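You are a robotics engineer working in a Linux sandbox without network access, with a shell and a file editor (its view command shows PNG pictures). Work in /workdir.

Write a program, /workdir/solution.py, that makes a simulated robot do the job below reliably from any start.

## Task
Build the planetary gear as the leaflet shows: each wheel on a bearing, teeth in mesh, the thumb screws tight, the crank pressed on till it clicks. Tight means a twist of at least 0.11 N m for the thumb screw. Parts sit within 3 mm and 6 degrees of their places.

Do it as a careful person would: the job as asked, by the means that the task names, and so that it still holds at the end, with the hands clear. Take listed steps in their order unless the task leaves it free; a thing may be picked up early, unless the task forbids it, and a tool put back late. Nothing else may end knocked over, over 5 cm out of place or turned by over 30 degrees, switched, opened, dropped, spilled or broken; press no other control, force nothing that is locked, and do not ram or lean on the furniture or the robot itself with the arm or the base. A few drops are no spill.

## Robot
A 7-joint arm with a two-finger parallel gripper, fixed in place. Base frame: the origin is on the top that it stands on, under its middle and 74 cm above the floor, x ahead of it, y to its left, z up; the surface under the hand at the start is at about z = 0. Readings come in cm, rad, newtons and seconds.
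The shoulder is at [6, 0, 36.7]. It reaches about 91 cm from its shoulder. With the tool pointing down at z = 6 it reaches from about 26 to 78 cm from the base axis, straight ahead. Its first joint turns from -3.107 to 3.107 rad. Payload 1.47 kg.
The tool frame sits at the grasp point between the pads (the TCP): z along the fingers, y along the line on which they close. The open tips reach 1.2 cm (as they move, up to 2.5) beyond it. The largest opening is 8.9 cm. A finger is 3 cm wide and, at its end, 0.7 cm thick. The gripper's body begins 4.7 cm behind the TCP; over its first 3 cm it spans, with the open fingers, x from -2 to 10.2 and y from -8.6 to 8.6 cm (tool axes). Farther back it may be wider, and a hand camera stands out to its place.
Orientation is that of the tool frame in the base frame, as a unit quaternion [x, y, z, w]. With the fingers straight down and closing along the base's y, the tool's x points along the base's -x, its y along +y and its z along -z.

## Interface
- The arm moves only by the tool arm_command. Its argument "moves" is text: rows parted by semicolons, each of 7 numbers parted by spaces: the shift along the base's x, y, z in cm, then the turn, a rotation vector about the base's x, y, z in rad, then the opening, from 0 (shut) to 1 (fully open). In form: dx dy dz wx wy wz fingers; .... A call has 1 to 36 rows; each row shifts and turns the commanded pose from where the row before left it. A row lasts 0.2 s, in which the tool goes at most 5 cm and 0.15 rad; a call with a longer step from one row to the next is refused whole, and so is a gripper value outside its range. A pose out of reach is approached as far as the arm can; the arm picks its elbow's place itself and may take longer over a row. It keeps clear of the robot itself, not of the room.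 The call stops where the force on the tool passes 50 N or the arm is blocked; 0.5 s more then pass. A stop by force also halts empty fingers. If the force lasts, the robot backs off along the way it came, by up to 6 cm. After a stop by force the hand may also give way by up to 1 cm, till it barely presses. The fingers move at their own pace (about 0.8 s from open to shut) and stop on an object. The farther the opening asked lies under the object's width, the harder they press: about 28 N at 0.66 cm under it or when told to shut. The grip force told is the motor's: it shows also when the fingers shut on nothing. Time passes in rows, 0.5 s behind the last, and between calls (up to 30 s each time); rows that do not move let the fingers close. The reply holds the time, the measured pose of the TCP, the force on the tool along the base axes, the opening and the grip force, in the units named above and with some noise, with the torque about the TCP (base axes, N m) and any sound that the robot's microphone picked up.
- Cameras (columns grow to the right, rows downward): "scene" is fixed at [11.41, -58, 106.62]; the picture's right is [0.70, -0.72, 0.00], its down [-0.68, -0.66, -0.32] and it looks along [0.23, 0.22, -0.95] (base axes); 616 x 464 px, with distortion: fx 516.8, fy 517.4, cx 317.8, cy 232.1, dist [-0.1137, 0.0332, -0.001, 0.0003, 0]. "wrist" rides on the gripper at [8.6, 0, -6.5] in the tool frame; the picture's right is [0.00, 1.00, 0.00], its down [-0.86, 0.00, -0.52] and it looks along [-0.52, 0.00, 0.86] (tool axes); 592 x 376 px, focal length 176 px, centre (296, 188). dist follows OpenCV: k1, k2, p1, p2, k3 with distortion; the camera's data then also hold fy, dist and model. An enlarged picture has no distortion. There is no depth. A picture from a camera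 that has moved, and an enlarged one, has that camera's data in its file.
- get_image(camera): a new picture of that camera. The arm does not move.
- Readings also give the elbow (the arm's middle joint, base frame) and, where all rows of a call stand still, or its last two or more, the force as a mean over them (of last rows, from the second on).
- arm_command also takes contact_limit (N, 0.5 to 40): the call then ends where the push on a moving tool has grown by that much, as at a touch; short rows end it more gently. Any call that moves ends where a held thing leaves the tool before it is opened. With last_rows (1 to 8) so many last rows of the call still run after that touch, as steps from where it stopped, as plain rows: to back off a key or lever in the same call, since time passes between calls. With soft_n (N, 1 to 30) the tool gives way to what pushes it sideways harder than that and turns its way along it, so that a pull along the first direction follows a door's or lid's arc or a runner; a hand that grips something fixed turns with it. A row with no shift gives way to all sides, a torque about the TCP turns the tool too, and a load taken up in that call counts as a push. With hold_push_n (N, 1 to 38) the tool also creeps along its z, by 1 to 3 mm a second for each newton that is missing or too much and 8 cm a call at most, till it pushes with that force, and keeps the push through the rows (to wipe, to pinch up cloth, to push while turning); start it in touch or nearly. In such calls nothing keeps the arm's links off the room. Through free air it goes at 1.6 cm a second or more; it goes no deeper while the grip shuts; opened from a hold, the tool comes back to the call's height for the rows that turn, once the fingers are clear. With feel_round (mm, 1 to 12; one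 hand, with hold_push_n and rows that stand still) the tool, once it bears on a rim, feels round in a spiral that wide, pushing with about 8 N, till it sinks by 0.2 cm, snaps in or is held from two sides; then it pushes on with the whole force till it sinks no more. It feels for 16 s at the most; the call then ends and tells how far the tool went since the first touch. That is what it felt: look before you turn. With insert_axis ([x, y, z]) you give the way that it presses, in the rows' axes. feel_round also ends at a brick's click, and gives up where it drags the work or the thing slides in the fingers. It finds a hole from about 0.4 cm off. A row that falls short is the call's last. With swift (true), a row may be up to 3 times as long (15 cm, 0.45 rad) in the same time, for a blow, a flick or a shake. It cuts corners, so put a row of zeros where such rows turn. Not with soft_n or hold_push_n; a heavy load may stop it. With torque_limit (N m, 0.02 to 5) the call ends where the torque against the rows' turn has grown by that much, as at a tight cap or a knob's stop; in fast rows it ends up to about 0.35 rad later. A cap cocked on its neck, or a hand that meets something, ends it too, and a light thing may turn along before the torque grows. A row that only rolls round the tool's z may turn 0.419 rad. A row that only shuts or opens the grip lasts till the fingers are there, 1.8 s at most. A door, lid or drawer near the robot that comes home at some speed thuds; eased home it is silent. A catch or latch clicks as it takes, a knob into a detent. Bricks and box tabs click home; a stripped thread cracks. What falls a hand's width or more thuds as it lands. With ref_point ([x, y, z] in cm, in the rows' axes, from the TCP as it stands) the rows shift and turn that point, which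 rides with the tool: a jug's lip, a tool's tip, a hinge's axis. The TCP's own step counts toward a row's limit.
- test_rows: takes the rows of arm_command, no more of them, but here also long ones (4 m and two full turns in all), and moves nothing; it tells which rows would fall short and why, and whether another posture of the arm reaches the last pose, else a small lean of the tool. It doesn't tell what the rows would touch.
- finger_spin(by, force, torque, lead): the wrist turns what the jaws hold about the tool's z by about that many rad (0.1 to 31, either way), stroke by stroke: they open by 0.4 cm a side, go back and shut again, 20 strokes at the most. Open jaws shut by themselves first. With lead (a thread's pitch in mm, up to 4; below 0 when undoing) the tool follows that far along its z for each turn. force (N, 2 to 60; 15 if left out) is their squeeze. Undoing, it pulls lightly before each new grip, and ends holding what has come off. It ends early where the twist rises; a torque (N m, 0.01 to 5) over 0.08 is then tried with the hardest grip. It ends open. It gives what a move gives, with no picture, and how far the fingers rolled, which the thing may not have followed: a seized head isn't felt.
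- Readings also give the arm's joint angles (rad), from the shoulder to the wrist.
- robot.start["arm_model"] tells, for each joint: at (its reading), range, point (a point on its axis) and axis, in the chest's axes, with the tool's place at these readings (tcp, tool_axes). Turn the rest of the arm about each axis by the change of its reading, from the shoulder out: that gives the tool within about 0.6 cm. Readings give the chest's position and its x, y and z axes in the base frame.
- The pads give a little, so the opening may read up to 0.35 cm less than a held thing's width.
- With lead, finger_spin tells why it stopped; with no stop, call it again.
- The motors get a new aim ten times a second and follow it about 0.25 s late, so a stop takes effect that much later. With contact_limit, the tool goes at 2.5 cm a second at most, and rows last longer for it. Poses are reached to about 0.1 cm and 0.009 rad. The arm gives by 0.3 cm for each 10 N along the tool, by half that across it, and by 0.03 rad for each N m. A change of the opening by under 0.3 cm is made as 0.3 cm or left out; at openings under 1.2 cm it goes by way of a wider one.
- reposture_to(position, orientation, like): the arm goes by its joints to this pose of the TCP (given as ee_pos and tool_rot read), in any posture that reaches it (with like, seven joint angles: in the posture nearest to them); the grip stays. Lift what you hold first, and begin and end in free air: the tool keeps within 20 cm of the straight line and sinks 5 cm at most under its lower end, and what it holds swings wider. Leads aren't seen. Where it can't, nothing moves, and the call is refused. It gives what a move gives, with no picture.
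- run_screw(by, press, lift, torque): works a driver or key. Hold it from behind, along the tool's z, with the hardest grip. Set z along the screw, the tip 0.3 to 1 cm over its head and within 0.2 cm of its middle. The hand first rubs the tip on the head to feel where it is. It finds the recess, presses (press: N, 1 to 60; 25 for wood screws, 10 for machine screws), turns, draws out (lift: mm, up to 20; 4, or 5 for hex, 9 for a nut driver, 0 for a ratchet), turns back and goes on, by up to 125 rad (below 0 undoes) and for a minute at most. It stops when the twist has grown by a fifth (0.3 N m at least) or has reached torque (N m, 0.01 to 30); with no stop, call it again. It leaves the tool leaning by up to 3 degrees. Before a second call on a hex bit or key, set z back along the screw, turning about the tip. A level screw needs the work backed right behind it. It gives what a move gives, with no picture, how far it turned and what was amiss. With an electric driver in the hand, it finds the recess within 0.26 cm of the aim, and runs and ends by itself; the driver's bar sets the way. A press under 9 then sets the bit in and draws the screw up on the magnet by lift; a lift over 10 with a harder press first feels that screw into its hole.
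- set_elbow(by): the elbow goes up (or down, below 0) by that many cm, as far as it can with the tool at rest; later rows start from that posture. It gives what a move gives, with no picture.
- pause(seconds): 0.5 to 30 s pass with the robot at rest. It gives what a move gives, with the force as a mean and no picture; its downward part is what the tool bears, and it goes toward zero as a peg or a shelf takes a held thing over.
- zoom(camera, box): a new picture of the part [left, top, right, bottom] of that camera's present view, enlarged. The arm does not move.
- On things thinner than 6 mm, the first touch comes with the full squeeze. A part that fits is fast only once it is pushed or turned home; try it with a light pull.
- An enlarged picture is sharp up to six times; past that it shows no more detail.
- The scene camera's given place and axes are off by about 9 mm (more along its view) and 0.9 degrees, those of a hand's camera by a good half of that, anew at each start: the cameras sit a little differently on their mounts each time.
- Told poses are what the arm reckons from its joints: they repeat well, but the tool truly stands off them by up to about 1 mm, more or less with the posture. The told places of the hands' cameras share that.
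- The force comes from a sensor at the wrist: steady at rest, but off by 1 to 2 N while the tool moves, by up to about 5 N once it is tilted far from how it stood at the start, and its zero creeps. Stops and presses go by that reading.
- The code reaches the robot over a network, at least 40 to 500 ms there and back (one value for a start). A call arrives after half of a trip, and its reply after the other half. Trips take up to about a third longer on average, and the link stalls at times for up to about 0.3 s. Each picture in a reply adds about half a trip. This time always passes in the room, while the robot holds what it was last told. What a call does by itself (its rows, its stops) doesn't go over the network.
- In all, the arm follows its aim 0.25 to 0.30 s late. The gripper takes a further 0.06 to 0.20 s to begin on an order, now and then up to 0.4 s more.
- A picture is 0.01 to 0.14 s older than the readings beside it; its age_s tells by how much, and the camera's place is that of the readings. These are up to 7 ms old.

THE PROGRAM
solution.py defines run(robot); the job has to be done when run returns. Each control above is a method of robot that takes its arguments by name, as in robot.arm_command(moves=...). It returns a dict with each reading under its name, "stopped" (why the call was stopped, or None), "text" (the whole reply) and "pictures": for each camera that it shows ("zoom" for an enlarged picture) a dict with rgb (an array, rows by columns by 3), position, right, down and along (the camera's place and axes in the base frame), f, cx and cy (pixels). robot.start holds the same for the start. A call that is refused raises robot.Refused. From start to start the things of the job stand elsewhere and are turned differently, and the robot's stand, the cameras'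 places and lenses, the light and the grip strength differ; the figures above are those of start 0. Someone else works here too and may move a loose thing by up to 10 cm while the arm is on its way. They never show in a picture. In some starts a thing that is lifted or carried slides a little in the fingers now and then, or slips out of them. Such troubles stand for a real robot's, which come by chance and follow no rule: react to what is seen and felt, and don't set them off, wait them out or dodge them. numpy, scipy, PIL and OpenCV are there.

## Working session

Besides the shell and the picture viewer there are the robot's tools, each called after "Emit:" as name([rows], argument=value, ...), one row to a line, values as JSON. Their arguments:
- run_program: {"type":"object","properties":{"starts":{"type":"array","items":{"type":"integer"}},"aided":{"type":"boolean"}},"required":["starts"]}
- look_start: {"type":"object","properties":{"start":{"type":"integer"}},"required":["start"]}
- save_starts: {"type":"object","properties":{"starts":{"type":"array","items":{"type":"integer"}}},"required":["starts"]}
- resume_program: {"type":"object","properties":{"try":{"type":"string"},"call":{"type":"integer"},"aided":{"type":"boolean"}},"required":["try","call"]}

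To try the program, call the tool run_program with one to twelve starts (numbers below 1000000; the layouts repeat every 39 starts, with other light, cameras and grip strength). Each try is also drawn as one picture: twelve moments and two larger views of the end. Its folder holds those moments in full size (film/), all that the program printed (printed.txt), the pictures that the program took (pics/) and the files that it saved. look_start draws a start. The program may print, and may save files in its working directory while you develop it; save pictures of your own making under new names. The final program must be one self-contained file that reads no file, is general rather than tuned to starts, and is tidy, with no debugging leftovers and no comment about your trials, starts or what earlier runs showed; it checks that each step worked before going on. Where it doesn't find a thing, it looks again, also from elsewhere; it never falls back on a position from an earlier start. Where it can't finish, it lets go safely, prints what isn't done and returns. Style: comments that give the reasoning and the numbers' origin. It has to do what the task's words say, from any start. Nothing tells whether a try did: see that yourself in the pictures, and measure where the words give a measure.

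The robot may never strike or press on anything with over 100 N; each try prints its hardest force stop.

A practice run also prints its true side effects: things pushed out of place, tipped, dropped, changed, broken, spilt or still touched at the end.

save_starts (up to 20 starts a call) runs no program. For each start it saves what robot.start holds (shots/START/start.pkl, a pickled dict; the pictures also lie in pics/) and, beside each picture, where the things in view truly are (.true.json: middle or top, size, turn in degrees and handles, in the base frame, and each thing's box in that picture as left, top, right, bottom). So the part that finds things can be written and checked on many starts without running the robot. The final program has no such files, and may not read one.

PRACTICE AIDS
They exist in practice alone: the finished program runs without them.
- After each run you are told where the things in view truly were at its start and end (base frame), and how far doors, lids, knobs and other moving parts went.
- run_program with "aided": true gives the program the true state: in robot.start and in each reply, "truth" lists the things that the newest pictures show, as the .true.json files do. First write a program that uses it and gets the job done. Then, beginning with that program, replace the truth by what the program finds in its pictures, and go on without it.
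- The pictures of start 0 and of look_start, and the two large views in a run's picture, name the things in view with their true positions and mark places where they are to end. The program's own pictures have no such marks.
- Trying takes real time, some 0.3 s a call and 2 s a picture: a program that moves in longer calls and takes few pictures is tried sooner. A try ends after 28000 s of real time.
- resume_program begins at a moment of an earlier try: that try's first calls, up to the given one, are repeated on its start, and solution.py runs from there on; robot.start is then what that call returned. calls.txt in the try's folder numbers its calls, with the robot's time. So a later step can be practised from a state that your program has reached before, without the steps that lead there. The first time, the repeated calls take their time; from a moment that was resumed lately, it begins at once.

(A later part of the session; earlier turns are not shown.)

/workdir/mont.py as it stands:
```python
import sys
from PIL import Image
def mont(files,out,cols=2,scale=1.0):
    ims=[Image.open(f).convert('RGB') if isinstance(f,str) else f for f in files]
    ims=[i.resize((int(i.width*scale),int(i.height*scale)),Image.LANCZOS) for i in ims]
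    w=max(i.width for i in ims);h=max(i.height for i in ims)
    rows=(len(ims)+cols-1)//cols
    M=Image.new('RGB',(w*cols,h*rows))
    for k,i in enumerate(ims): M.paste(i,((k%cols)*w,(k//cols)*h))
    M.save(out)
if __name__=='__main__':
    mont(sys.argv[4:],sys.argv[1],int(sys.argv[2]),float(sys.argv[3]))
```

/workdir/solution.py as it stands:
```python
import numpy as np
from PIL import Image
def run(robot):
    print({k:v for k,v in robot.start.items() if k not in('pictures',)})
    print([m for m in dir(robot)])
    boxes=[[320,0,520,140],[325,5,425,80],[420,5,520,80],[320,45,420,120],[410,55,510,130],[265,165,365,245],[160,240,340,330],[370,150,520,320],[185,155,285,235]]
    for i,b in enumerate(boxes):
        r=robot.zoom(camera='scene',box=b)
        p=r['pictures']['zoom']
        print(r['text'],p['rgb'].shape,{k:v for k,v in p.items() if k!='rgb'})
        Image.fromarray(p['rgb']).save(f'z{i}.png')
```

View /workdir/v/a.png

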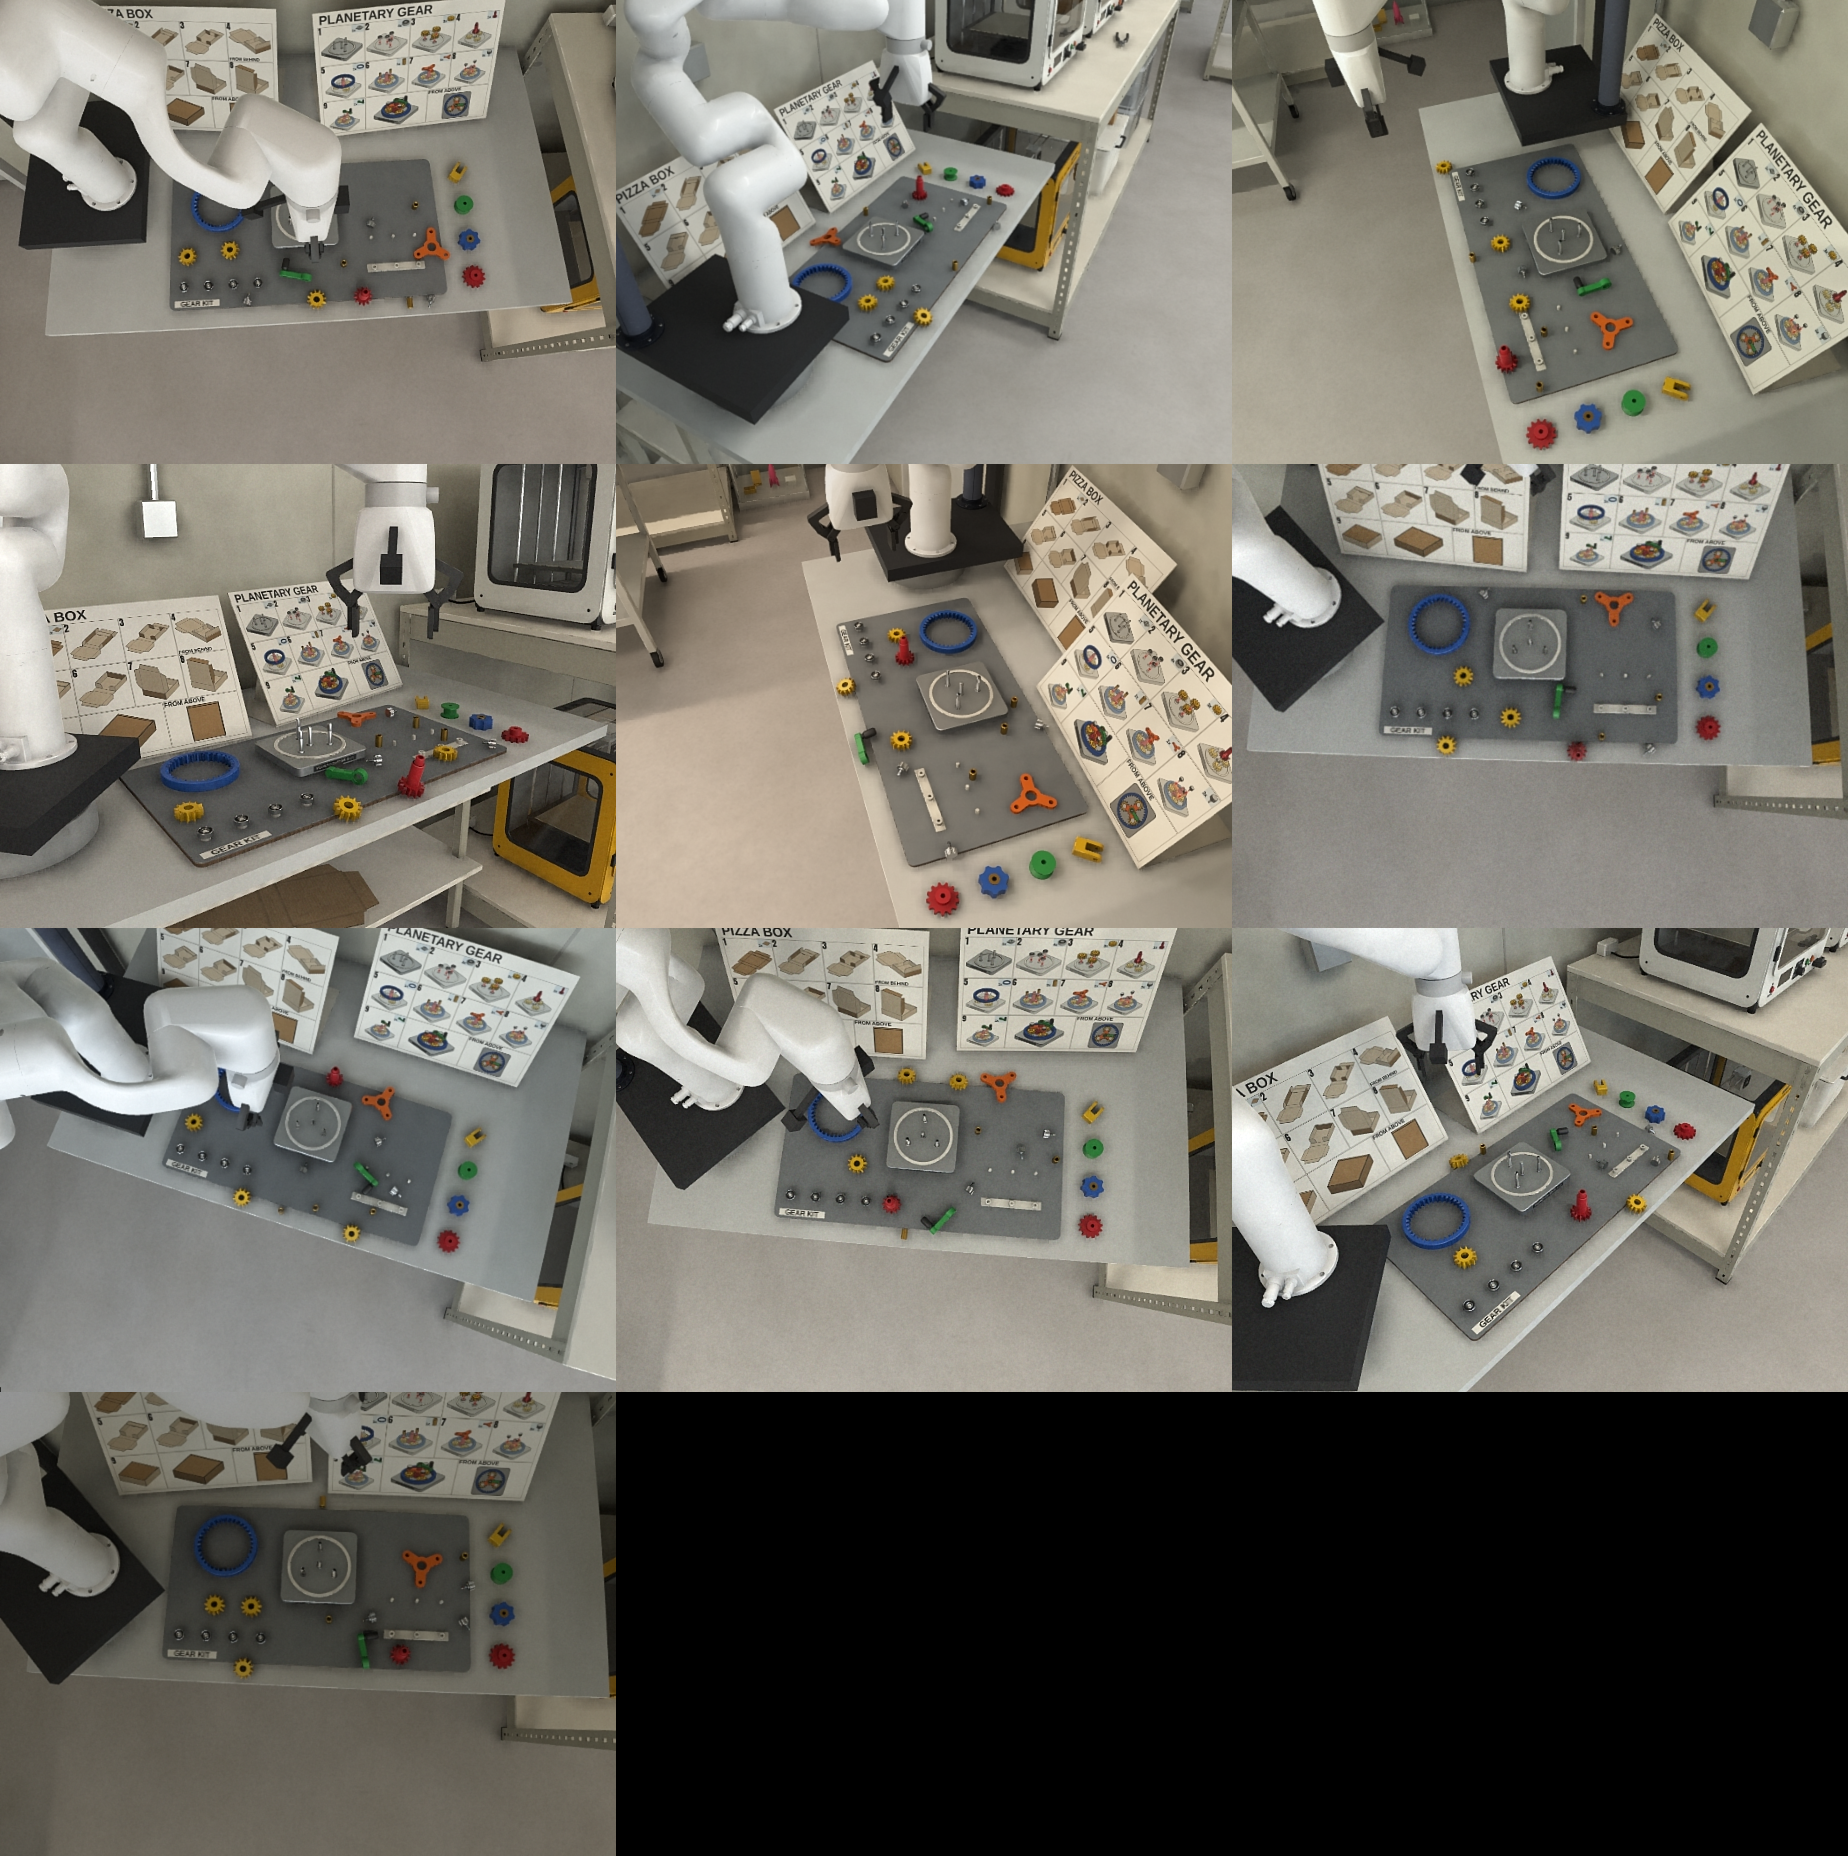

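```bash
mkdir -p /workdir/dev && cd /workdir && cat > dev/xlib.py <<'EOF'
import numpy as np, pickle
from scipy.spatial.transform import Rotation as Rot
from PIL import Image
def down(yaw):
    # tool down; camera side (tool +x) points along -(cos yaw, sin yaw): the camera looks along yaw
    return Rot.from_euler('z',yaw).as_matrix()@np.array([[-1,0,0],[0,1,0],[0,0,-1.]])
class X:
    def __init__(s,robot):
        s.r=robot; s.last=robot.start; s.g=min(1,s.last['opening']/8.88); s.n=0
    @property
    def p(s): return np.array(s.last['ee_pos'])
    @property
    def R(s): return Rot.from_quat(s.last['tool_rot']).as_matrix()
    def cmd(s,rows,**k):
        r=s.r.arm_command(moves=';'.join(' '.join('%.4f'%v for v in row) for row in rows),**k); s.last=r; s.g=rows[-1][6]; return r
    def go(s,p=None,R=None,g=None,step=4,**k):
        p=s.p if p is None else np.array(p,float); R=s.R if R is None else R; g=s.g if g is None else g
        d=p-s.p; w=Rot.from_matrix(R@s.R.T).as_rotvec()
        n=int(max(1,np.ceil(np.linalg.norm(d)/step),np.ceil(np.linalg.norm(w)/0.14)))
        return s.cmd([[*(d/n),*(w/n),g]]*n,**k)
    def say(s,tag=''):
        r=s.last; print(tag,'t',r['t'],r['ee_pos'],r['tool_rot'],'F',r['contact_force'],'T',r['wrist_torque'],'o',r['opening'],r['gripper_force'],'stop',r['stopped'],'q',r['joint angles'])
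    def keep(s,name,pic):
        Image.fromarray(pic['rgb']).save(name+'.png'); pickle.dump(dict(pic,ee=s.p,R=s.R,opening=s.last['opening']),open(name+'.pkl','wb'))
    def zoom(s,name,cam,P,size):
        c=s.cam(cam); d=np.array(P)-c['position']; z=d@c['along']
        x,y=d@c['right']/z,d@c['down']/z
        if 'dist' in c:
            r2=x*x+y*y; k=1+c['dist'][0]*r2+c['dist'][1]*r2*r2; x*=k;y*=k
        u=c['cx']+c['f']*x; v=c['cy']+c['f']*y
        W,H=(616,464) if cam=='scene' else (592,376)
        h=max(size*c['f']/z,H/6); w=h*W/H
        u=np.clip(u,w/2,W-w/2); v=np.clip(v,h/2,H-h/2)
        r=s.r.zoom(camera=cam,box=[int(u-w/2),int(v-h/2),int(u+w/2),int(v+h/2)])
        s.keep(name,r['pictures']['zoom']); return r
    def cam(s,cam):
        if cam=='scene': return s.r.start['pictures']['scene']
        R=s.R
        return dict(position=s.p+R@[8.6,0,-6.5],right=R@[0,1,0],down=R@[-.855,0,-.519],along=R@[-.519,0,.855],f=176.1,cx=296,cy=188)
EOF
cat > dev/e1.py <<'EOF'
def run(robot):
    x=X(robot)
    x.go([10,-45,22],down(0)); x.say('a'); print(x.last.keys(), x.last['pictures'].keys()); print(x.last['text'])
    for i,g in enumerate([1,0.7,0.5,0.3,0.15,0]):
        x.cmd([[0]*6+[g]]); x.say('g%.2f'%g)
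        x.zoom(f'gs{i}','scene',x.p+[0,0,3],16)
        r=robot.get_image(camera='wrist'); x.keep(f'gw{i}',r['pictures']['wrist'])
    x.zoom('gz0','wrist',x.p+[0,0,-1],6)
    x.go(R=down(-np.pi/2)); x.say('b')
    x.zoom('gs6','scene',x.p+[0,0,3],16)
    x.zoom('gs7','scene',x.p+[0,0,8],30)
    x.go(R=down(-np.pi/4),g=1)
    # base plate
    B=np.array([35.3,-32.6,3])
    x.zoom('bs','scene',B,10)
    x.go(B+[0,0,12]); x.say('c')
    r=robot.get_image(camera='wrist'); x.keep('bw',r['pictures']['wrist'])
    x.zoom('bz','wrist',B,12)
    # touch the mat at several openings
    x.go([20,-34,12]); 
    for g in [1,0.7,0.5,0.3,0.15,0]:
        x.go([20,-36,6],g=g); x.cmd([[0]*6+[g]])
        x.cmd([[0,0,-0.3,0,0,0,g]]*20,contact_limit=3); x.say('touch %.2f'%g); print(x.last['text'][-300:])
        x.cmd([[0,0,0,0,0,0,g]]*2); x.say('   rest')
        x.cmd([[0,0,1,0,0,0,g]]*2); x.say('   up2')
EOF
cat dev/xlib.py dev/e1.py > solution.py
```

```text
(no output)
```

Emit:
run_program(starts=[13], aided=true)

```text
start 13: the program ran to its end; ended at 62 s after 59 calls; force stops 0; side effects: none; picture: runs/003_start13/film.png
truly, at the start (base frame, cm): skate bearing middle [2.7, -27.0, 1.8], turned -45.0 degrees; skate bearing middle [6.6, -30.9, 1.8], turned -45.0 degrees; skate bearing middle [10.5, -34.8, 1.8], turned -45.0 degrees; skate bearing middle [14.4, -38.7, 1.8], turned -45.0 degrees; planet gear middle [8.1, -22.6, 1.5], turned -45.0 degrees; brass spacer middle [49.3, -54.7, 1.9], turned -161.0 degrees; planet gear middle [12.8, -44.9, 1.4], turned -141.0 degrees; brass spacer middle [43.0, -60.0, 1.9], turned 110.0 degrees; planet gear middle [34.6, -59.8, 1.7], turned 59.0 degrees; brass spacer middle [38.3, -47.8, 1.9],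 turned 102.0 degrees; sun gear middle [20.7, -54.5, 3.7], turned 143.0 degrees; ring gear middle [21.8, -19.2, 1.6], turned -45.0 degrees; carrier bridge middle [53.0, -43.0, 1.2], turned -145.0 degrees; thumb screw middle [40.2, -68.0, 1.7], turned -13.0 degrees; thumb screw middle [55.6, -49.6, 1.7], turned -135.0 degrees; thumb screw middle [29.5, -47.4, 1.7], turned 23.0 degrees
truly, at the end (base frame, cm): skate bearing middle [2.7, -27.0, 1.8], turned -45.0 degrees; skate bearing middle [6.6, -30.9, 1.8], turned -45.0 degrees; skate bearing middle [10.5, -34.8, 1.8], turned -45.0 degrees; skate bearing middle [14.4, -38.7, 1.8], turned -45.0 degrees; planet gear middle [8.1, -22.6, 1.5], turned -45.0 degrees; brass spacer middle [49.3, -54.7, 1.9], turned -161.0 degrees; planet gear middle [12.8, -44.9, 1.4], turned -141.0 degrees; brass spacer middle [43.0, -60.0, 1.9], turned 110.0 degrees; planet gear middle [34.5, -59.8, 1.7], turned 59.0 degrees; brass spacer middle [38.3, -47.8, 1.9], turned 102.0 degrees; sun gear middle [20.7, -54.5, 3.7], turned 143.0 degrees; ring gear middle [21.8, -19.2, 1.6], turned -45.0 degrees; carrier bridge middle [53.0, -43.0, 1.2], turned -145.0 degrees; thumb screw middle [40.2, -68.0, 1.7], turned -13.0 degrees; thumb screw middle [55.6, -49.6, 1.7], turned -135.0 degrees; thumb screw middle [29.5, -47.4, 1.7], turned 23.0 degrees
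 [0.0, 0.0, 1.0]]
stopped in row 5: the force on the tool changed by as much as was asked; the commanded pose now lies on the row's line, as far along as the tool got
   rest t 46.4 [20.04, -36.02, 5.2] [0.383, 0.924, -0.001, 0.0] F [0.1, -0.1, 0.3] T [-0.01, -0.01, -0.01] o 2.67 0.0 stop None q [-0.604, 0.469, -0.471, 2.484, 0.733, 0.309, 2.187]
   up2 t 47.4 [20.02, -35.95, 7.19] [0.383, 0.924, -0.001, 0.0] F [-0.1, 0.2, -0.3] T [-0.03, -0.02, -0.01] o 2.67 0.1 stop None q [-0.532, 0.405, -0.562, 2.51, 0.649, 0.351, 2.251]
touch 0.15 t 52.5 [20.04, -36.11, 3.31] [0.382, 0.924, -0.001, 0.0] F [-0.1, 0.3, 0.9] T [0.01, -0.05, 0.01] o 1.36 0.4 stop stopped in row 11: the force on the tool changed by as much as was asked; the commanded pose now lies on the row's line, as far along as the tool got q [-0.661, 0.532, -0.401, 2.452, 0.812, 0.274, 2.121]
low a turn about the tool's z of: [1.222, -6.283]
chest position: [-0.01, -0.01, 36.7]
chest axes: [[1.0, 0.0, 0.0], [0.0, 1.0, 0.0], [0.0, 0.0, 1.0]]
stopped in row 11: the force on the tool changed by as much as was asked; the commanded pose now lies on the row's line, as far along as the tool got
   rest t 53.6 [20.04, -36.11, 3.31] [0.383, 0.924, -0.001, 0.0] F [-0.2, 0.0, 0.5] T [0.0, -0.04, 0.0] o 1.36 0.0 stop None q [-0.661, 0.532, -0.401, 2.454, 0.812, 0.274, 2.122]
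   up2 t 54.7 [20.01, -36.0, 5.32] [0.383, 0.924, -0.001, 0.0] F [0.0, 0.3, -0.1] T [-0.04, 0.0, -0.01] o 1.36 0.0 stop None q [-0.592, 0.468, -0.485, 2.485, 0.74, 0.314, 2.18]
touch 0.00 t 59.8 [19.95, -36.05, 3.23] [0.383, 0.924, -0.001, 0.0] F [0.1, 0.1, 0.8] T [0.03, 0.02, 0.0] o 0.0 23.1 stop stopped in row 11: the force on the tool changed by as much as was asked; the commanded pose now lies on the row's line, as far along as the tool got q [-0.66, 0.536, -0.403, 2.454, 0.824, 0.274, 2.11]
low a turn about the tool's z of: [1.222, -6.283]
chest position: [-0.01, -0.01, 36.7]
chest axes: [[1.0, 0.0, 0.0], [0.0, 1.0, 0.0], [0.0, 0.0, 1.0]]
stopped in row 11: the force on the tool changed by as much as was asked; the commanded pose now lies on the row's line, as far along as the tool got
   rest t 60.9 [19.95, -36.05, 3.23] [0.383, 0.924, -0.001, 0.0] F [0.2, -0.2, 0.3] T [0.02, 0.01, 0.0] o 0.0 22.9 stop None q [-0.66, 0.536, -0.403, 2.454, 0.824, 0.274, 2.11]
   up2 t 61.9 [20.0, -36.03, 5.19] [0.383, 0.924, -0.001, 0.0] F [-0.3, -0.3, -0.3] T [0.03, -0.05, -0.01] o 0.0 22.5 stop None q [-0.59, 0.475, -0.485, 2.482, 0.752, 0.314, 2.171]
```

```bash
cd /workdir; R=runs/003_start13; head -c 3500 $R/printed.txt; echo; grep -E "^touch|rest|up2" $R/printed.txt | cut -c1-190; head -20 $R/calls.txt | cut -c1-200; python3 mont.py v/a.png 3 1 $R/gs0.png $R/gs2.png $R/gs5.png $R/gs6.png $R/gs7.png $R/bs.png $R/gw0.png $R/gw3.png $R/gz0.png $R/bw.png $R/bz.png
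```

```text
a t 1.2 [9.98, -45.03, 22.07] [0.0, 1.0, -0.003, 0.001] F [-0.6, 0.1, 0.0] T [0.0, -0.08, -0.01] o 8.88 0.0 stop None q [-1.37, 0.087, -0.115, 2.269, 0.016, 0.782, 1.646]
dict_keys(['stopped', 'text', 't', 'ee_pos', 'tool_rot', 'contact_force', 'wrist_torque', 'opening', 'gripper_force', 'joint angles', 'elbow', "joints allow a turn about the tool's z of", 'chest position', 'chest axes', 'truth', 'pictures']) dict_keys([])
t: 1.2
ee_pos: [9.98, -45.03, 22.07]
tool_rot: [0.0, 1.0, -0.003, 0.001]
contact_force: [-0.6, 0.1, 0.0]
wrist_torque: [0.0, -0.08, -0.01]
opening: 8.88
gripper_force: 0.0
joint angles: [-1.37, 0.087, -0.115, 2.269, 0.016, 0.782, 1.646]
elbow: [7.0, -7.7, 65.4]
joints allow a turn about the tool's z of: [1.396, -4.712]
chest position: [-0.01, -0.01, 36.7]
chest axes: [[1.0, 0.0, 0.0], [0.0, 1.0, 0.0], [0.0, 0.0, 1.0]]
g1.00 t 2.1 [9.99, -45.02, 22.04] [0.0, 1.0, -0.001, 0.0] F [-0.2, -0.3, 0.0] T [0.05, -0.04, 0.0] o 8.88 0.1 stop None q [-1.368, 0.089, -0.113, 2.267, 0.016, 0.784, 1.648]
g0.70 t 4.0 [9.99, -45.02, 22.03] [0.0, 1.0, -0.001, 0.0] F [-0.2, -0.3, 0.0] T [0.04, -0.03, 0.0] o 6.2 0.0 stop None q [-1.368, 0.089, -0.113, 2.267, 0.016, 0.784, 1.648]
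g0.50 t 5.8 [10.0, -45.02, 22.03] [0.0, 1.0, -0.001, 0.0] F [-0.3, -0.3, 0.1] T [0.04, -0.04, 0.0] o 4.4 0.2 stop None q [-1.368, 0.089, -0.113, 2.267, 0.016, 0.784, 1.648]
g0.30 t 7.7 [10.0, -45.03, 22.03] [0.0, 1.0, -0.001, 0.0] F [-0.3, -0.2, -0.1] T [0.03, -0.04, 0.0] o 2.67 0.1 stop None q [-1.368, 0.089, -0.113, 2.267, 0.016, 0.784, 1.648]
g0.15 t 9.5 [10.0, -45.03, 22.03] [0.0, 1.0, -0.001, 0.0] F [-0.2, -0.3, 0.1] T [0.04, -0.03, 0.0] o 1.27 0.1 stop None q [-1.368, 0.089, -0.113, 2.267, 0.016, 0.784, 1.648]
g0.00 t 11.2 [10.0, -45.03, 22.02] [0.0, 1.0, -0.001, 0.0] F [-0.1, -0.3, 0.0] T [0.04, -0.02, 0.0] o 0.0 22.2 stop None q [-1.368, 0.089, -0.115, 2.267, 0.016, 0.784, 1.648]
b t 15.3 [10.03, -44.97, 22.01] [0.707, 0.707, 0.001, 0.002] F [0.2, 0.4, -0.2] T [-0.05, 0.02, -0.01] o 0.0 22.5 stop None q [-0.4, 0.194, -1.101, 2.264, 0.246, 0.803, 3.047]
c t 20.6 [35.3, -32.58, 14.95] [0.383, 0.924, -0.002, -0.001] F [0.1, -0.2, 0.1] T [0.02, 0.01, 0.0] o 8.88 0.1 stop None q [-0.126, 0.276, -0.696, 2.354, 0.311, 0.597, 2.864]
touch 1.00 t 27.0 [20.09, -35.96, 3.97] [0.383, 0.924, -0.001, 0.0] F [0.0, -0.2, 0.5] T [-0.01, -0.05, -0.01] o 8.88 0.6 stop stopped in row 9: the force on the tool changed by as much as was asked; the commanded pose now lies on the row's line, as far along as the tool got q [-0.663, 0.504, -0.403, 2.47, 0.766, 0.276, 2.159]
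llow a turn about the tool's z of: [1.222, -6.283]
chest position: [-0.01, -0.01, 36.7]
chest axes: [[1.0, 0.0, 0.0], [0.0, 1.0, 0.0], [0.0, 0.0, 1.0]]
stopped in row 9: the force on the tool changed by as much as was asked; the commanded pose now lies on the row's line, as far along as the tool got
   rest t 28.1 [20.09, -35.95, 3.97] [0.383, 0.924, -0.001, 0.0] F [-0.1, -0.3, 0.3] T [0.0, -0.05, -0.02] o 8.88 0.0 stop None q [-0.663, 0.504, -0.403, 2.47, 0.764, 0.276, 2.161]
   up2 t 29.1 [20.08, -35.87, 5.89] [0.383, 0.924, -0.001, 0.0] F [-0.2, -0.1, -0.2] T [0.02, -0.05, -0.01] o 8.88 0.1 stop None q [-0.592, 0.442, -0.489, 2.498, 0.691, 0.318, 2.22]
touch 0.70 t 33.2 [20.02, -36.09, 4.77] [0.383, 0.924, 0.0, 0.0] F [0.2, 0.1, 0.7] T [0.01, -0.04, -0.01] o 6.2 0.5 stop stopped in row 6: the force on the tool changed by as much as was asked; the commanded pose now lies on the row's line, as far along as the t
touch 1.00 t 27.0 [20.09, -35.96, 3.97] [0.383, 0.924, -0.001, 0.0] F [0.0, -0.2, 0.5] T [-0.01, -0.05, -0.01] o 8.88 0.6 stop stopped in row 9: the force on the tool changed by as much as w
   rest t 28.1 [20.09, -35.95, 3.97] [0.383, 0.924, -0.001, 0.0] F [-0.1, -0.3, 0.3] T [0.0, -0.05, -0.02] o 8.88 0.0 stop None q [-0.663, 0.504, -0.403, 2.47, 0.764, 0.276, 2.161]
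   up2 t 29.1 [20.08, -35.87, 5.89] [0.383, 0.924, -0.001, 0.0] F [-0.2, -0.1, -0.2] T [0.02, -0.05, -0.01] o 8.88 0.1 stop None q [-0.592, 0.442, -0.489, 2.498, 0.691, 0.318, 2.22]
touch 0.70 t 33.2 [20.02, -36.09, 4.77] [0.383, 0.924, 0.0, 0.0] F [0.2, 0.1, 0.7] T [0.01, -0.04, -0.01] o 6.2 0.5 stop stopped in row 6: the force on the tool changed by as much as was ask
   rest t 34.3 [20.01, -36.09, 4.78] [0.383, 0.924, -0.001, 0.0] F [0.3, -0.1, 0.7] T [0.02, -0.04, -0.01] o 6.2 0.7 stop None q [-0.634, 0.482, -0.443, 2.477, 0.738, 0.298, 2.18]
   up2 t 35.4 [19.98, -36.1, 6.74] [0.383, 0.924, -0.001, 0.0] F [-0.4, 0.1, -0.1] T [-0.02, -0.07, 0.0] o 6.16 0.0 stop None q [-0.562, 0.419, -0.531, 2.501, 0.658, 0.339, 2.241]
touch 0.50 t 39.3 [19.95, -36.01, 5.05] [0.383, 0.924, -0.001, 0.0] F [-0.5, 0.4, 0.9] T [-0.02, -0.05, 0.0] o 4.48 0.8 stop stopped in row 5: the force on the tool changed by as much as was
   rest t 40.4 [20.05, -35.99, 5.08] [0.383, 0.924, -0.001, 0.0] F [-0.3, -0.1, 0.5] T [0.04, -0.03, 0.0] o 4.48 0.0 stop None q [-0.614, 0.471, -0.461, 2.484, 0.731, 0.304, 2.187]
   up2 t 41.5 [19.99, -35.99, 7.02] [0.383, 0.924, -0.001, 0.0] F [0.1, -0.2, -0.5] T [0.02, 0.01, -0.01] o 4.48 0.1 stop None q [-0.545, 0.41, -0.55, 2.506, 0.651, 0.346, 2.25]
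touch 0.30 t 45.3 [20.04, -36.02, 5.2] [0.383, 0.924, -0.001, 0.0] F [-0.2, 0.2, 0.6] T [0.01, -0.01, 0.0] o 2.67 0.1 stop stopped in row 5: the force on the tool changed by as much as was a
   rest t 46.4 [20.04, -36.02, 5.2] [0.383, 0.924, -0.001, 0.0] F [0.1, -0.1, 0.3] T [-0.01, -0.01, -0.01] o 2.67 0.0 stop None q [-0.604, 0.469, -0.471, 2.484, 0.733, 0.309, 2.187]
   up2 t 47.4 [20.02, -35.95, 7.19] [0.383, 0.924, -0.001, 0.0] F [-0.1, 0.2, -0.3] T [-0.03, -0.02, -0.01] o 2.67 0.1 stop None q [-0.532, 0.405, -0.562, 2.51, 0.649, 0.351, 2.251]
touch 0.15 t 52.5 [20.04, -36.11, 3.31] [0.382, 0.924, -0.001, 0.0] F [-0.1, 0.3, 0.9] T [0.01, -0.05, 0.01] o 1.36 0.4 stop stopped in row 11: the force on the tool changed by as much as wa
   rest t 53.6 [20.04, -36.11, 3.31] [0.383, 0.924, -0.001, 0.0] F [-0.2, 0.0, 0.5] T [0.0, -0.04, 0.0] o 1.36 0.0 stop None q [-0.661, 0.532, -0.401, 2.454, 0.812, 0.274, 2.122]
   up2 t 54.7 [20.01, -36.0, 5.32] [0.383, 0.924, -0.001, 0.0] F [0.0, 0.3, -0.1] T [-0.04, 0.0, -0.01] o 1.36 0.0 stop None q [-0.592, 0.468, -0.485, 2.485, 0.74, 0.314, 2.18]
touch 0.00 t 59.8 [19.95, -36.05, 3.23] [0.383, 0.924, -0.001, 0.0] F [0.1, 0.1, 0.8] T [0.03, 0.02, 0.0] o 0.0 23.1 stop stopped in row 11: the force on the tool changed by as much as was a
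   rest t 60.9 [19.95, -36.05, 3.23] [0.383, 0.924, -0.001, 0.0] F [0.2, -0.2, 0.3] T [0.02, 0.01, 0.0] o 0.0 22.9 stop None q [-0.66, 0.536, -0.403, 2.454, 0.824, 0.274, 2.11]
   up2 t 61.9 [20.0, -36.03, 5.19] [0.383, 0.924, -0.001, 0.0] F [-0.3, -0.3, -0.3] T [0.03, -0.05, -0.01] o 0.0 22.5 stop None q [-0.59, 0.475, -0.485, 2.482, 0.752, 0.314, 2.171]
1 1.2 s arm_command
2 2.1 s arm_command
3 2.2 s zoom
4 2.5 s get_image
5 4.0 s arm_command
6 4.1 s zoom
7 4.3 s get_image
8 5.8 s arm_command
9 5.9 s zoom
10 6.2 s get_image
11 7.7 s arm_command
12 7.7 s zoom
13 8.1 s get_image
14 9.5 s arm_command
15 9.6 s zoom
16 9.9 s get_image
17 11.2 s arm_command
18 11.3 s zoom
19 11.6 s get_image
20 11.9 s zoom
```

View /workdir/v/a.png

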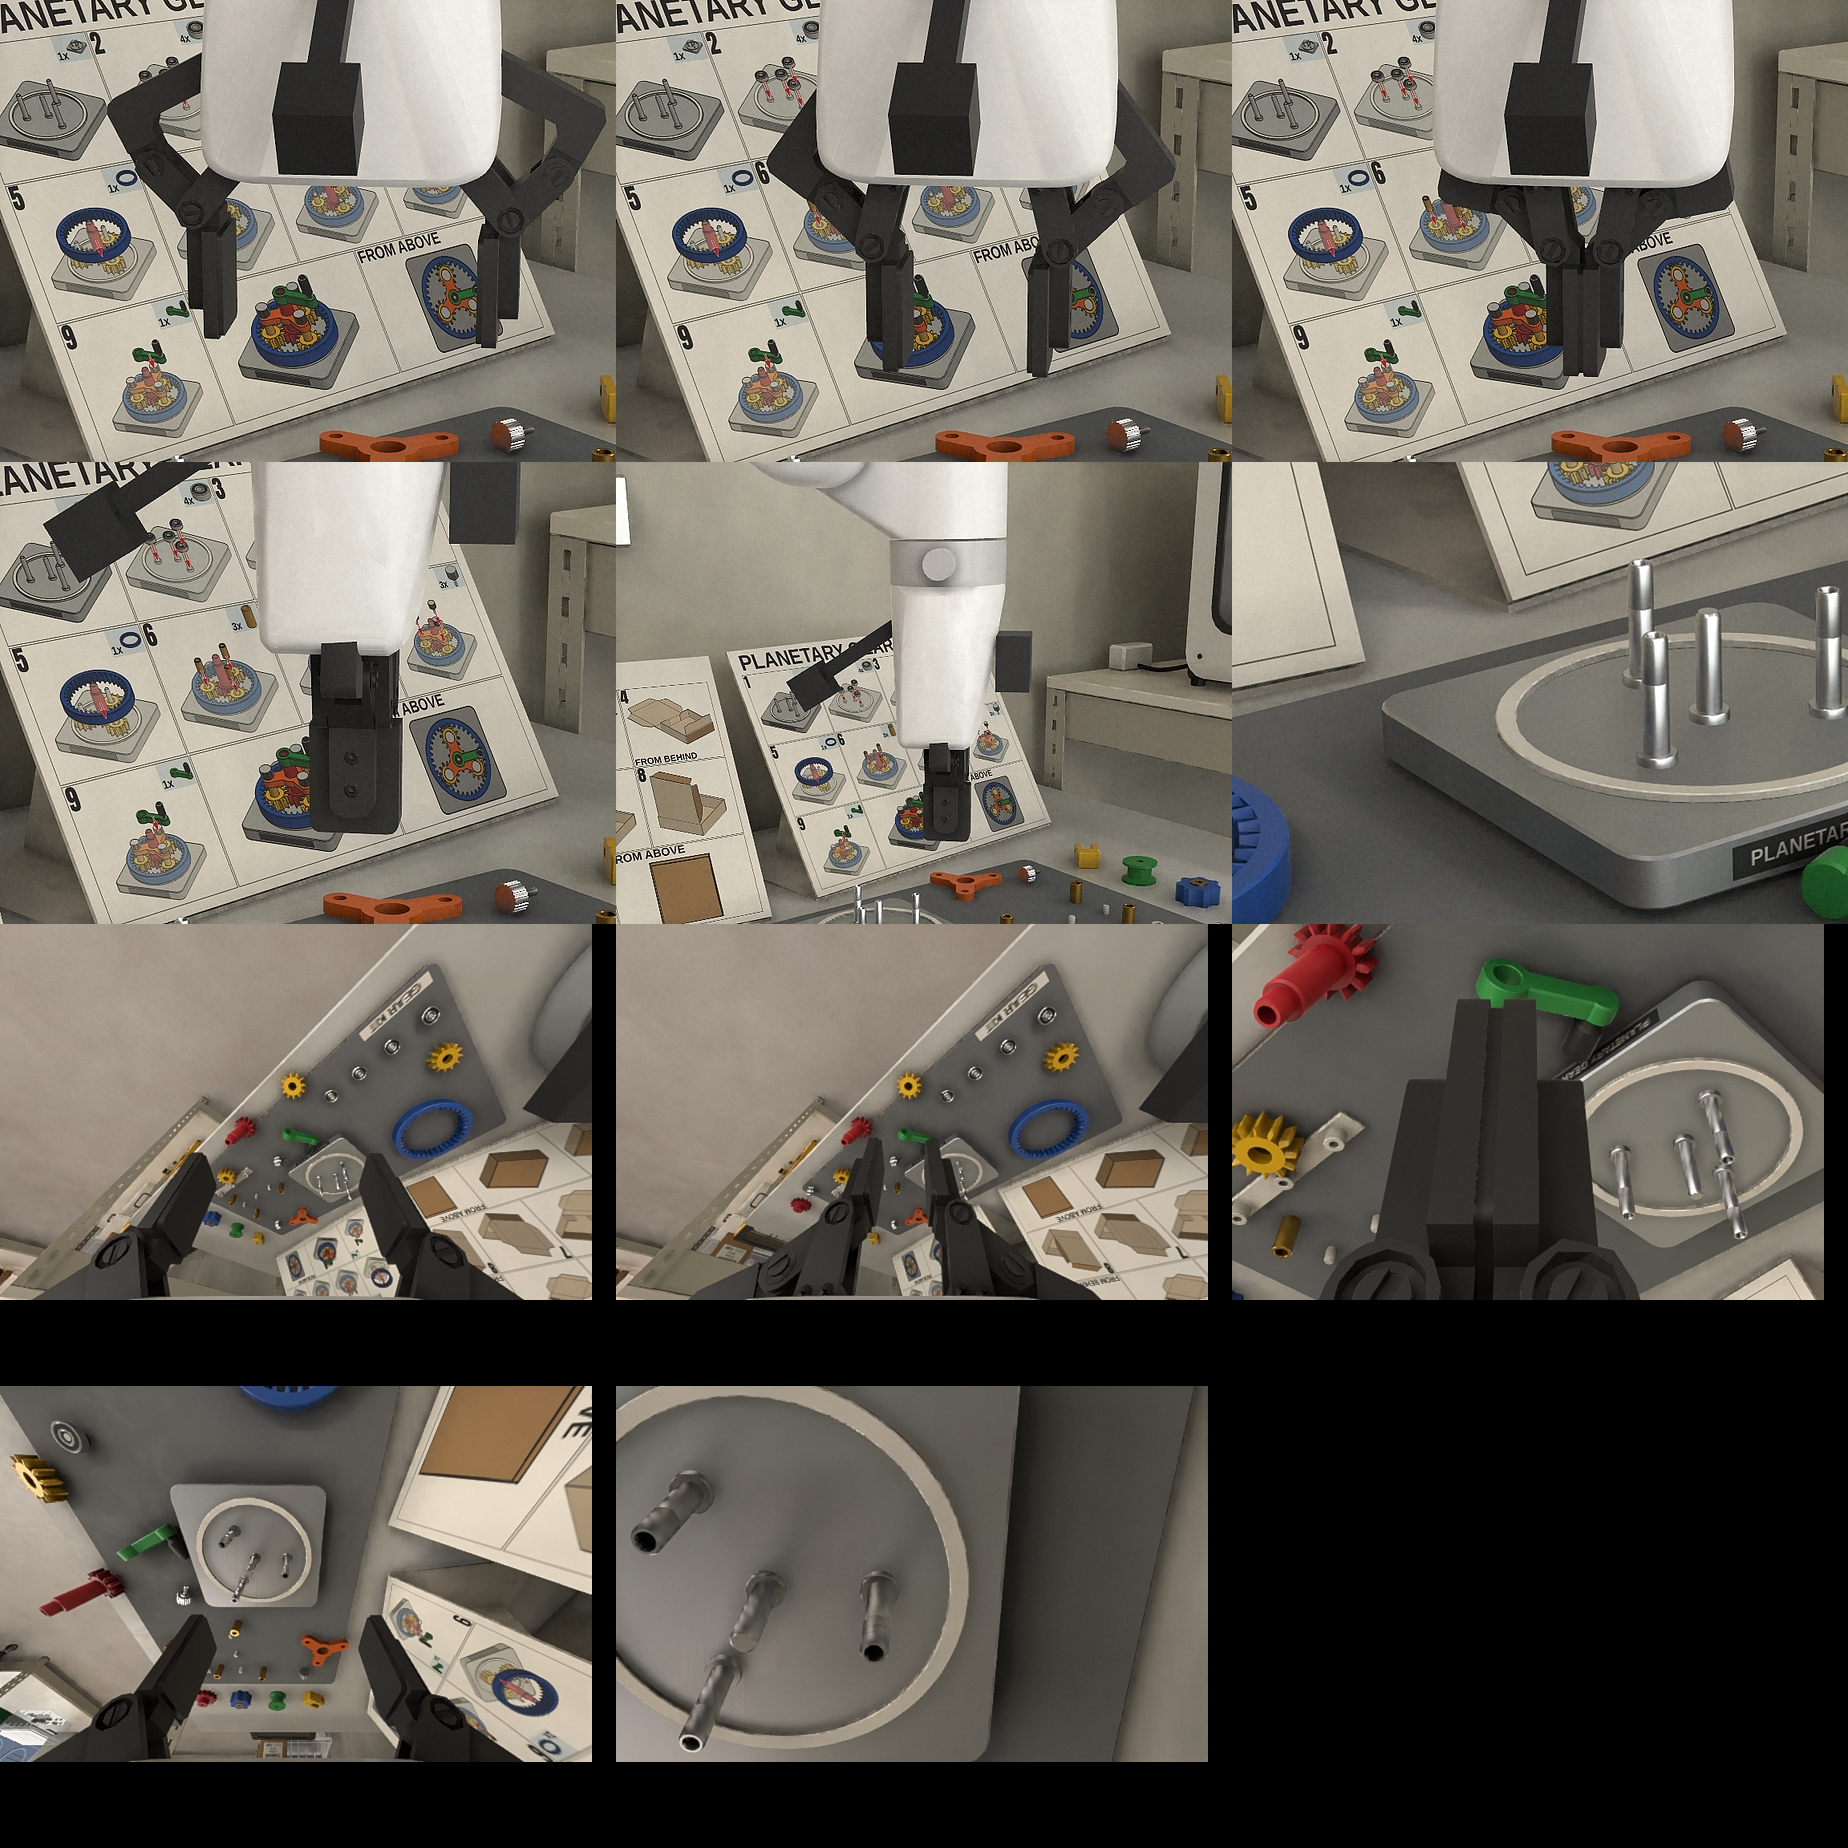

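```bash
cd /workdir; cat > dev/tools.py <<'EOF'
import numpy as np, cv2, pickle, json
from PIL import Image
from scipy.spatial.transform import Rotation as Rot
def proj(c,P):
    d=np.asarray(P,float)-np.array(c['position']); z=d@np.array(c['along'])
    x=d@np.array(c['right'])/z; y=d@np.array(c['down'])/z
    if 'dist' in c:
        k1,k2,p1,p2,k3=c['dist']; r2=x*x+y*y; k=1+k1*r2+k2*r2*r2+k3*r2**3
        x,y=x*k+2*p1*x*y+p2*(r2+2*x*x), y*k+p1*(r2+2*y*y)+2*p2*x*y
    return np.stack([c['cx']+c['f']*x,c['cy']+c.get('fy',c['f'])*y],-1)
def back(c,uv,z):
    uv=np.asarray(uv,float); d=np.array(c['along'])+((uv[...,0]-c['cx'])/c['f'])[...,None]*np.array(c['right'])+((uv[...,1]-c['cy'])/c['f'])[...,None]*np.array(c['down'])
    p=np.array(c['position']); return p+d*((z-p[2])/d[...,2])[...,None]
def rect(c,o,yaw,z,ur,vr,res):
    u,v=np.meshgrid(np.arange(ur[0],ur[1],res),np.arange(vr[1],vr[0],-res))
    P=np.stack([o[0]+u*np.cos(yaw)-v*np.sin(yaw),o[1]+u*np.sin(yaw)+v*np.cos(yaw),z+0*u],-1)
    m=proj(c,P).astype(np.float32)-0.5
    return cv2.remap(c['rgb'],m[...,0],m[...,1],cv2.INTER_CUBIC)
def truth(s): return json.load(open(f'/workdir/shots/{s}/pics/000_scene.true.json'))['things']
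def matframe(s):
    b=[t for t in truth(s) if t['name']=='skate bearing']
    return np.mean([t['centre'] for t in b],0)[:2],np.radians(b[0]['yaw'])
EOF
python3 - <<'EOF'
import sys; sys.path.insert(0,'dev'); from tools import *; from mont import mont
ims=[]
for s in [0,1,2,4,5,6,8,9,12,15,17,19]:
    d=pickle.load(open(f'shots/{s}/start.pkl','rb')); o,yaw=matframe(s)
    im=rect(d['pictures']['scene'],o,yaw,0.8,(-25,75),(-15,50),1/6)
    for u in range(-20,75,10): cv2.line(im,((u+25)*6,0),((u+25)*6,8),(255,0,0))
    for v in range(-10,50,10): cv2.line(im,(0,(50-v)*6),(8,(50-v)*6),(255,0,0))
    cv2.putText(im,str(s),(10,380),0,1,(255,0,0),2)
    ims.append(Image.fromarray(im))
mont(ims,'v/a.png',3)
for s in range(20):
    o,yaw=matframe(s); R=Rot.from_euler('z',-yaw).as_matrix()[:2,:2]
    print(s,np.degrees(yaw),'robot',(R@-o).round(1),' '.join(t['name'][:2]+str(tuple((R@(np.array(t['centre'][:2])-o)).round(0).astype(int).tolist())).replace(' ','') for t in truth(s)[4:]))
EOF
```

```text
0 -45.0 robot [-29.2   7.2] pl(-13,-6) br(43,-4) pl(17,3) br(52,1) pl(27,27) br(51,11) su(6,-7) ri(0,19) ca(44,22) th(22,3) th(18,-3) th(40,11)
1 -45.0 robot [-29.2   7.2] pl(-12,-6) br(52,8) pl(5,7) br(21,2) pl(27,2) br(34,29) su(14,-3) ri(0,19) ca(37,12) th(28,25) th(19,-5) th(41,27)
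2 -45.0 robot [-29.3  17.2] pl(-8,7) br(22,25) pl(10,-7) br(44,22) pl(3,8) br(51,5) su(-12,-7) ri(0,19) ca(35,25) th(49,2) th(51,10) th(44,7)
3 0.0 robot [-29.2  22.2] pl(-8,7) br(38,-1) pl(4,-6) br(46,12) pl(18,27) br(45,-6) su(20,1) ri(0,19) ca(38,19) th(40,11) th(41,26) th(30,23)
4 -45.0 robot [-29.3  17.2] pl(-2,5) br(42,26) pl(23,-6) br(16,25) pl(7,7) br(29,-6) su(14,-6) ri(0,19) ca(43,19) th(33,-4) th(35,5) th(28,2)
5 -45.0 robot [-29.3  17.2] pl(-3,6) br(5,16) pl(0,14) br(39,-2) pl(29,-4) br(38,13) su(16,-3) ri(2,26) ca(42,25) th(3,-6) th(44,15) th(49,17)
6 0.0 robot [-29.2  17.2] pl(2,8) br(37,6) pl(13,2) br(7,-4) pl(30,-6) br(35,30) su(49,2) ri(0,19) ca(38,19) th(31,25) th(38,-2) th(45,25)
7 0.0 robot [-29.2  17.2] pl(-8,7) br(39,13) pl(-2,6) br(18,26) pl(-13,-5) br(26,25) su(17,3) ri(0,19) ca(38,23) th(28,-5) th(30,17) th(47,19)
8 0.0 robot [-24.2  17.2] pl(19,-6) br(45,25) pl(2,6) br(34,4) pl(14,2) br(41,12) su(5,-7) ri(0,19) ca(48,7) th(23,27) th(40,-5) th(33,0)
9 0.0 robot [-29.2  22.2] pl(-8,7) br(30,12) pl(20,27) br(14,-5) pl(2,8) br(50,-3) su(24,-1) ri(0,19) ca(44,21) th(43,-2) th(51,8) th(38,6)
10 0.0 robot [-29.2  22.2] pl(-8,7) br(41,-6) pl(2,8) br(27,3) pl(21,-4) br(45,16) su(31,-4) ri(0,19) ca(48,7) th(6,-3) th(35,13) th(46,-7)
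11 0.0 robot [-24.2  17.2] pl(1,-5) br(48,0) pl(0,7) br(28,26) pl(7,7) br(19,-4) su(42,18) ri(0,19) ca(16,29) th(45,5) th(37,19) th(40,-6)
12 90.0 robot [-29.3  27.2] pl(-13,-6) br(39,5) pl(31,2) br(17,-5) pl(15,2) br(49,1) su(42,-4) ri(0,19) ca(42,17) th(6,9) th(24,5) th(25,26)
13 -45.0 robot [-29.3  17.2] pl(-8,7) br(44,13) pl(12,-6) br(44,5) pl(37,-1) br(32,10) su(24,-7) ri(0,19) ca(39,24) th(47,-2) th(45,21) th(25,5)
14 0.0 robot [-29.2  22.2] pl(-3,8) br(24,25) pl(9,-7) br(37,11) pl(26,1) br(30,20) su(5,7) ri(0,19) ca(45,18) th(50,2) th(31,28) th(33,-1)
15 -45.0 robot [-29.3  17.2] pl(3,-7) br(46,4) pl(16,0) br(34,-4) pl(6,8) br(30,25) su(29,-8) ri(0,19) ca(38,25) th(9,26) th(44,-7) th(46,21)
16 0.0 robot [-29.2  12.2] pl(-8,7) br(38,0) pl(9,-6) br(26,-4) pl(35,-6) br(19,-6) su(21,28) ri(0,19) ca(33,26) th(35,16) th(20,5) th(42,5)
17 -45.0 robot [-29.3  17.2] pl(5,8) br(17,-6) pl(14,29) br(31,17) pl(26,29) br(48,12) su(14,0) ri(0,19) ca(35,28) th(41,13) th(30,5) th(47,18)
18 -45.0 robot [-29.3  17.2] pl(-2,8) br(19,27) pl(14,29) br(46,-4) pl(30,-7) br(41,13) su(20,0) ri(0,19) ca(45,21) th(51,4) th(43,-3) th(34,6)
19 -45.0 robot [-29.2   7.2] pl(-2,6) br(19,30) pl(5,-6) br(22,4) pl(6,6) br(49,18) su(36,-2) ri(0,19) ca(39,17) th(49,4) th(49,12) th(30,5)
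```

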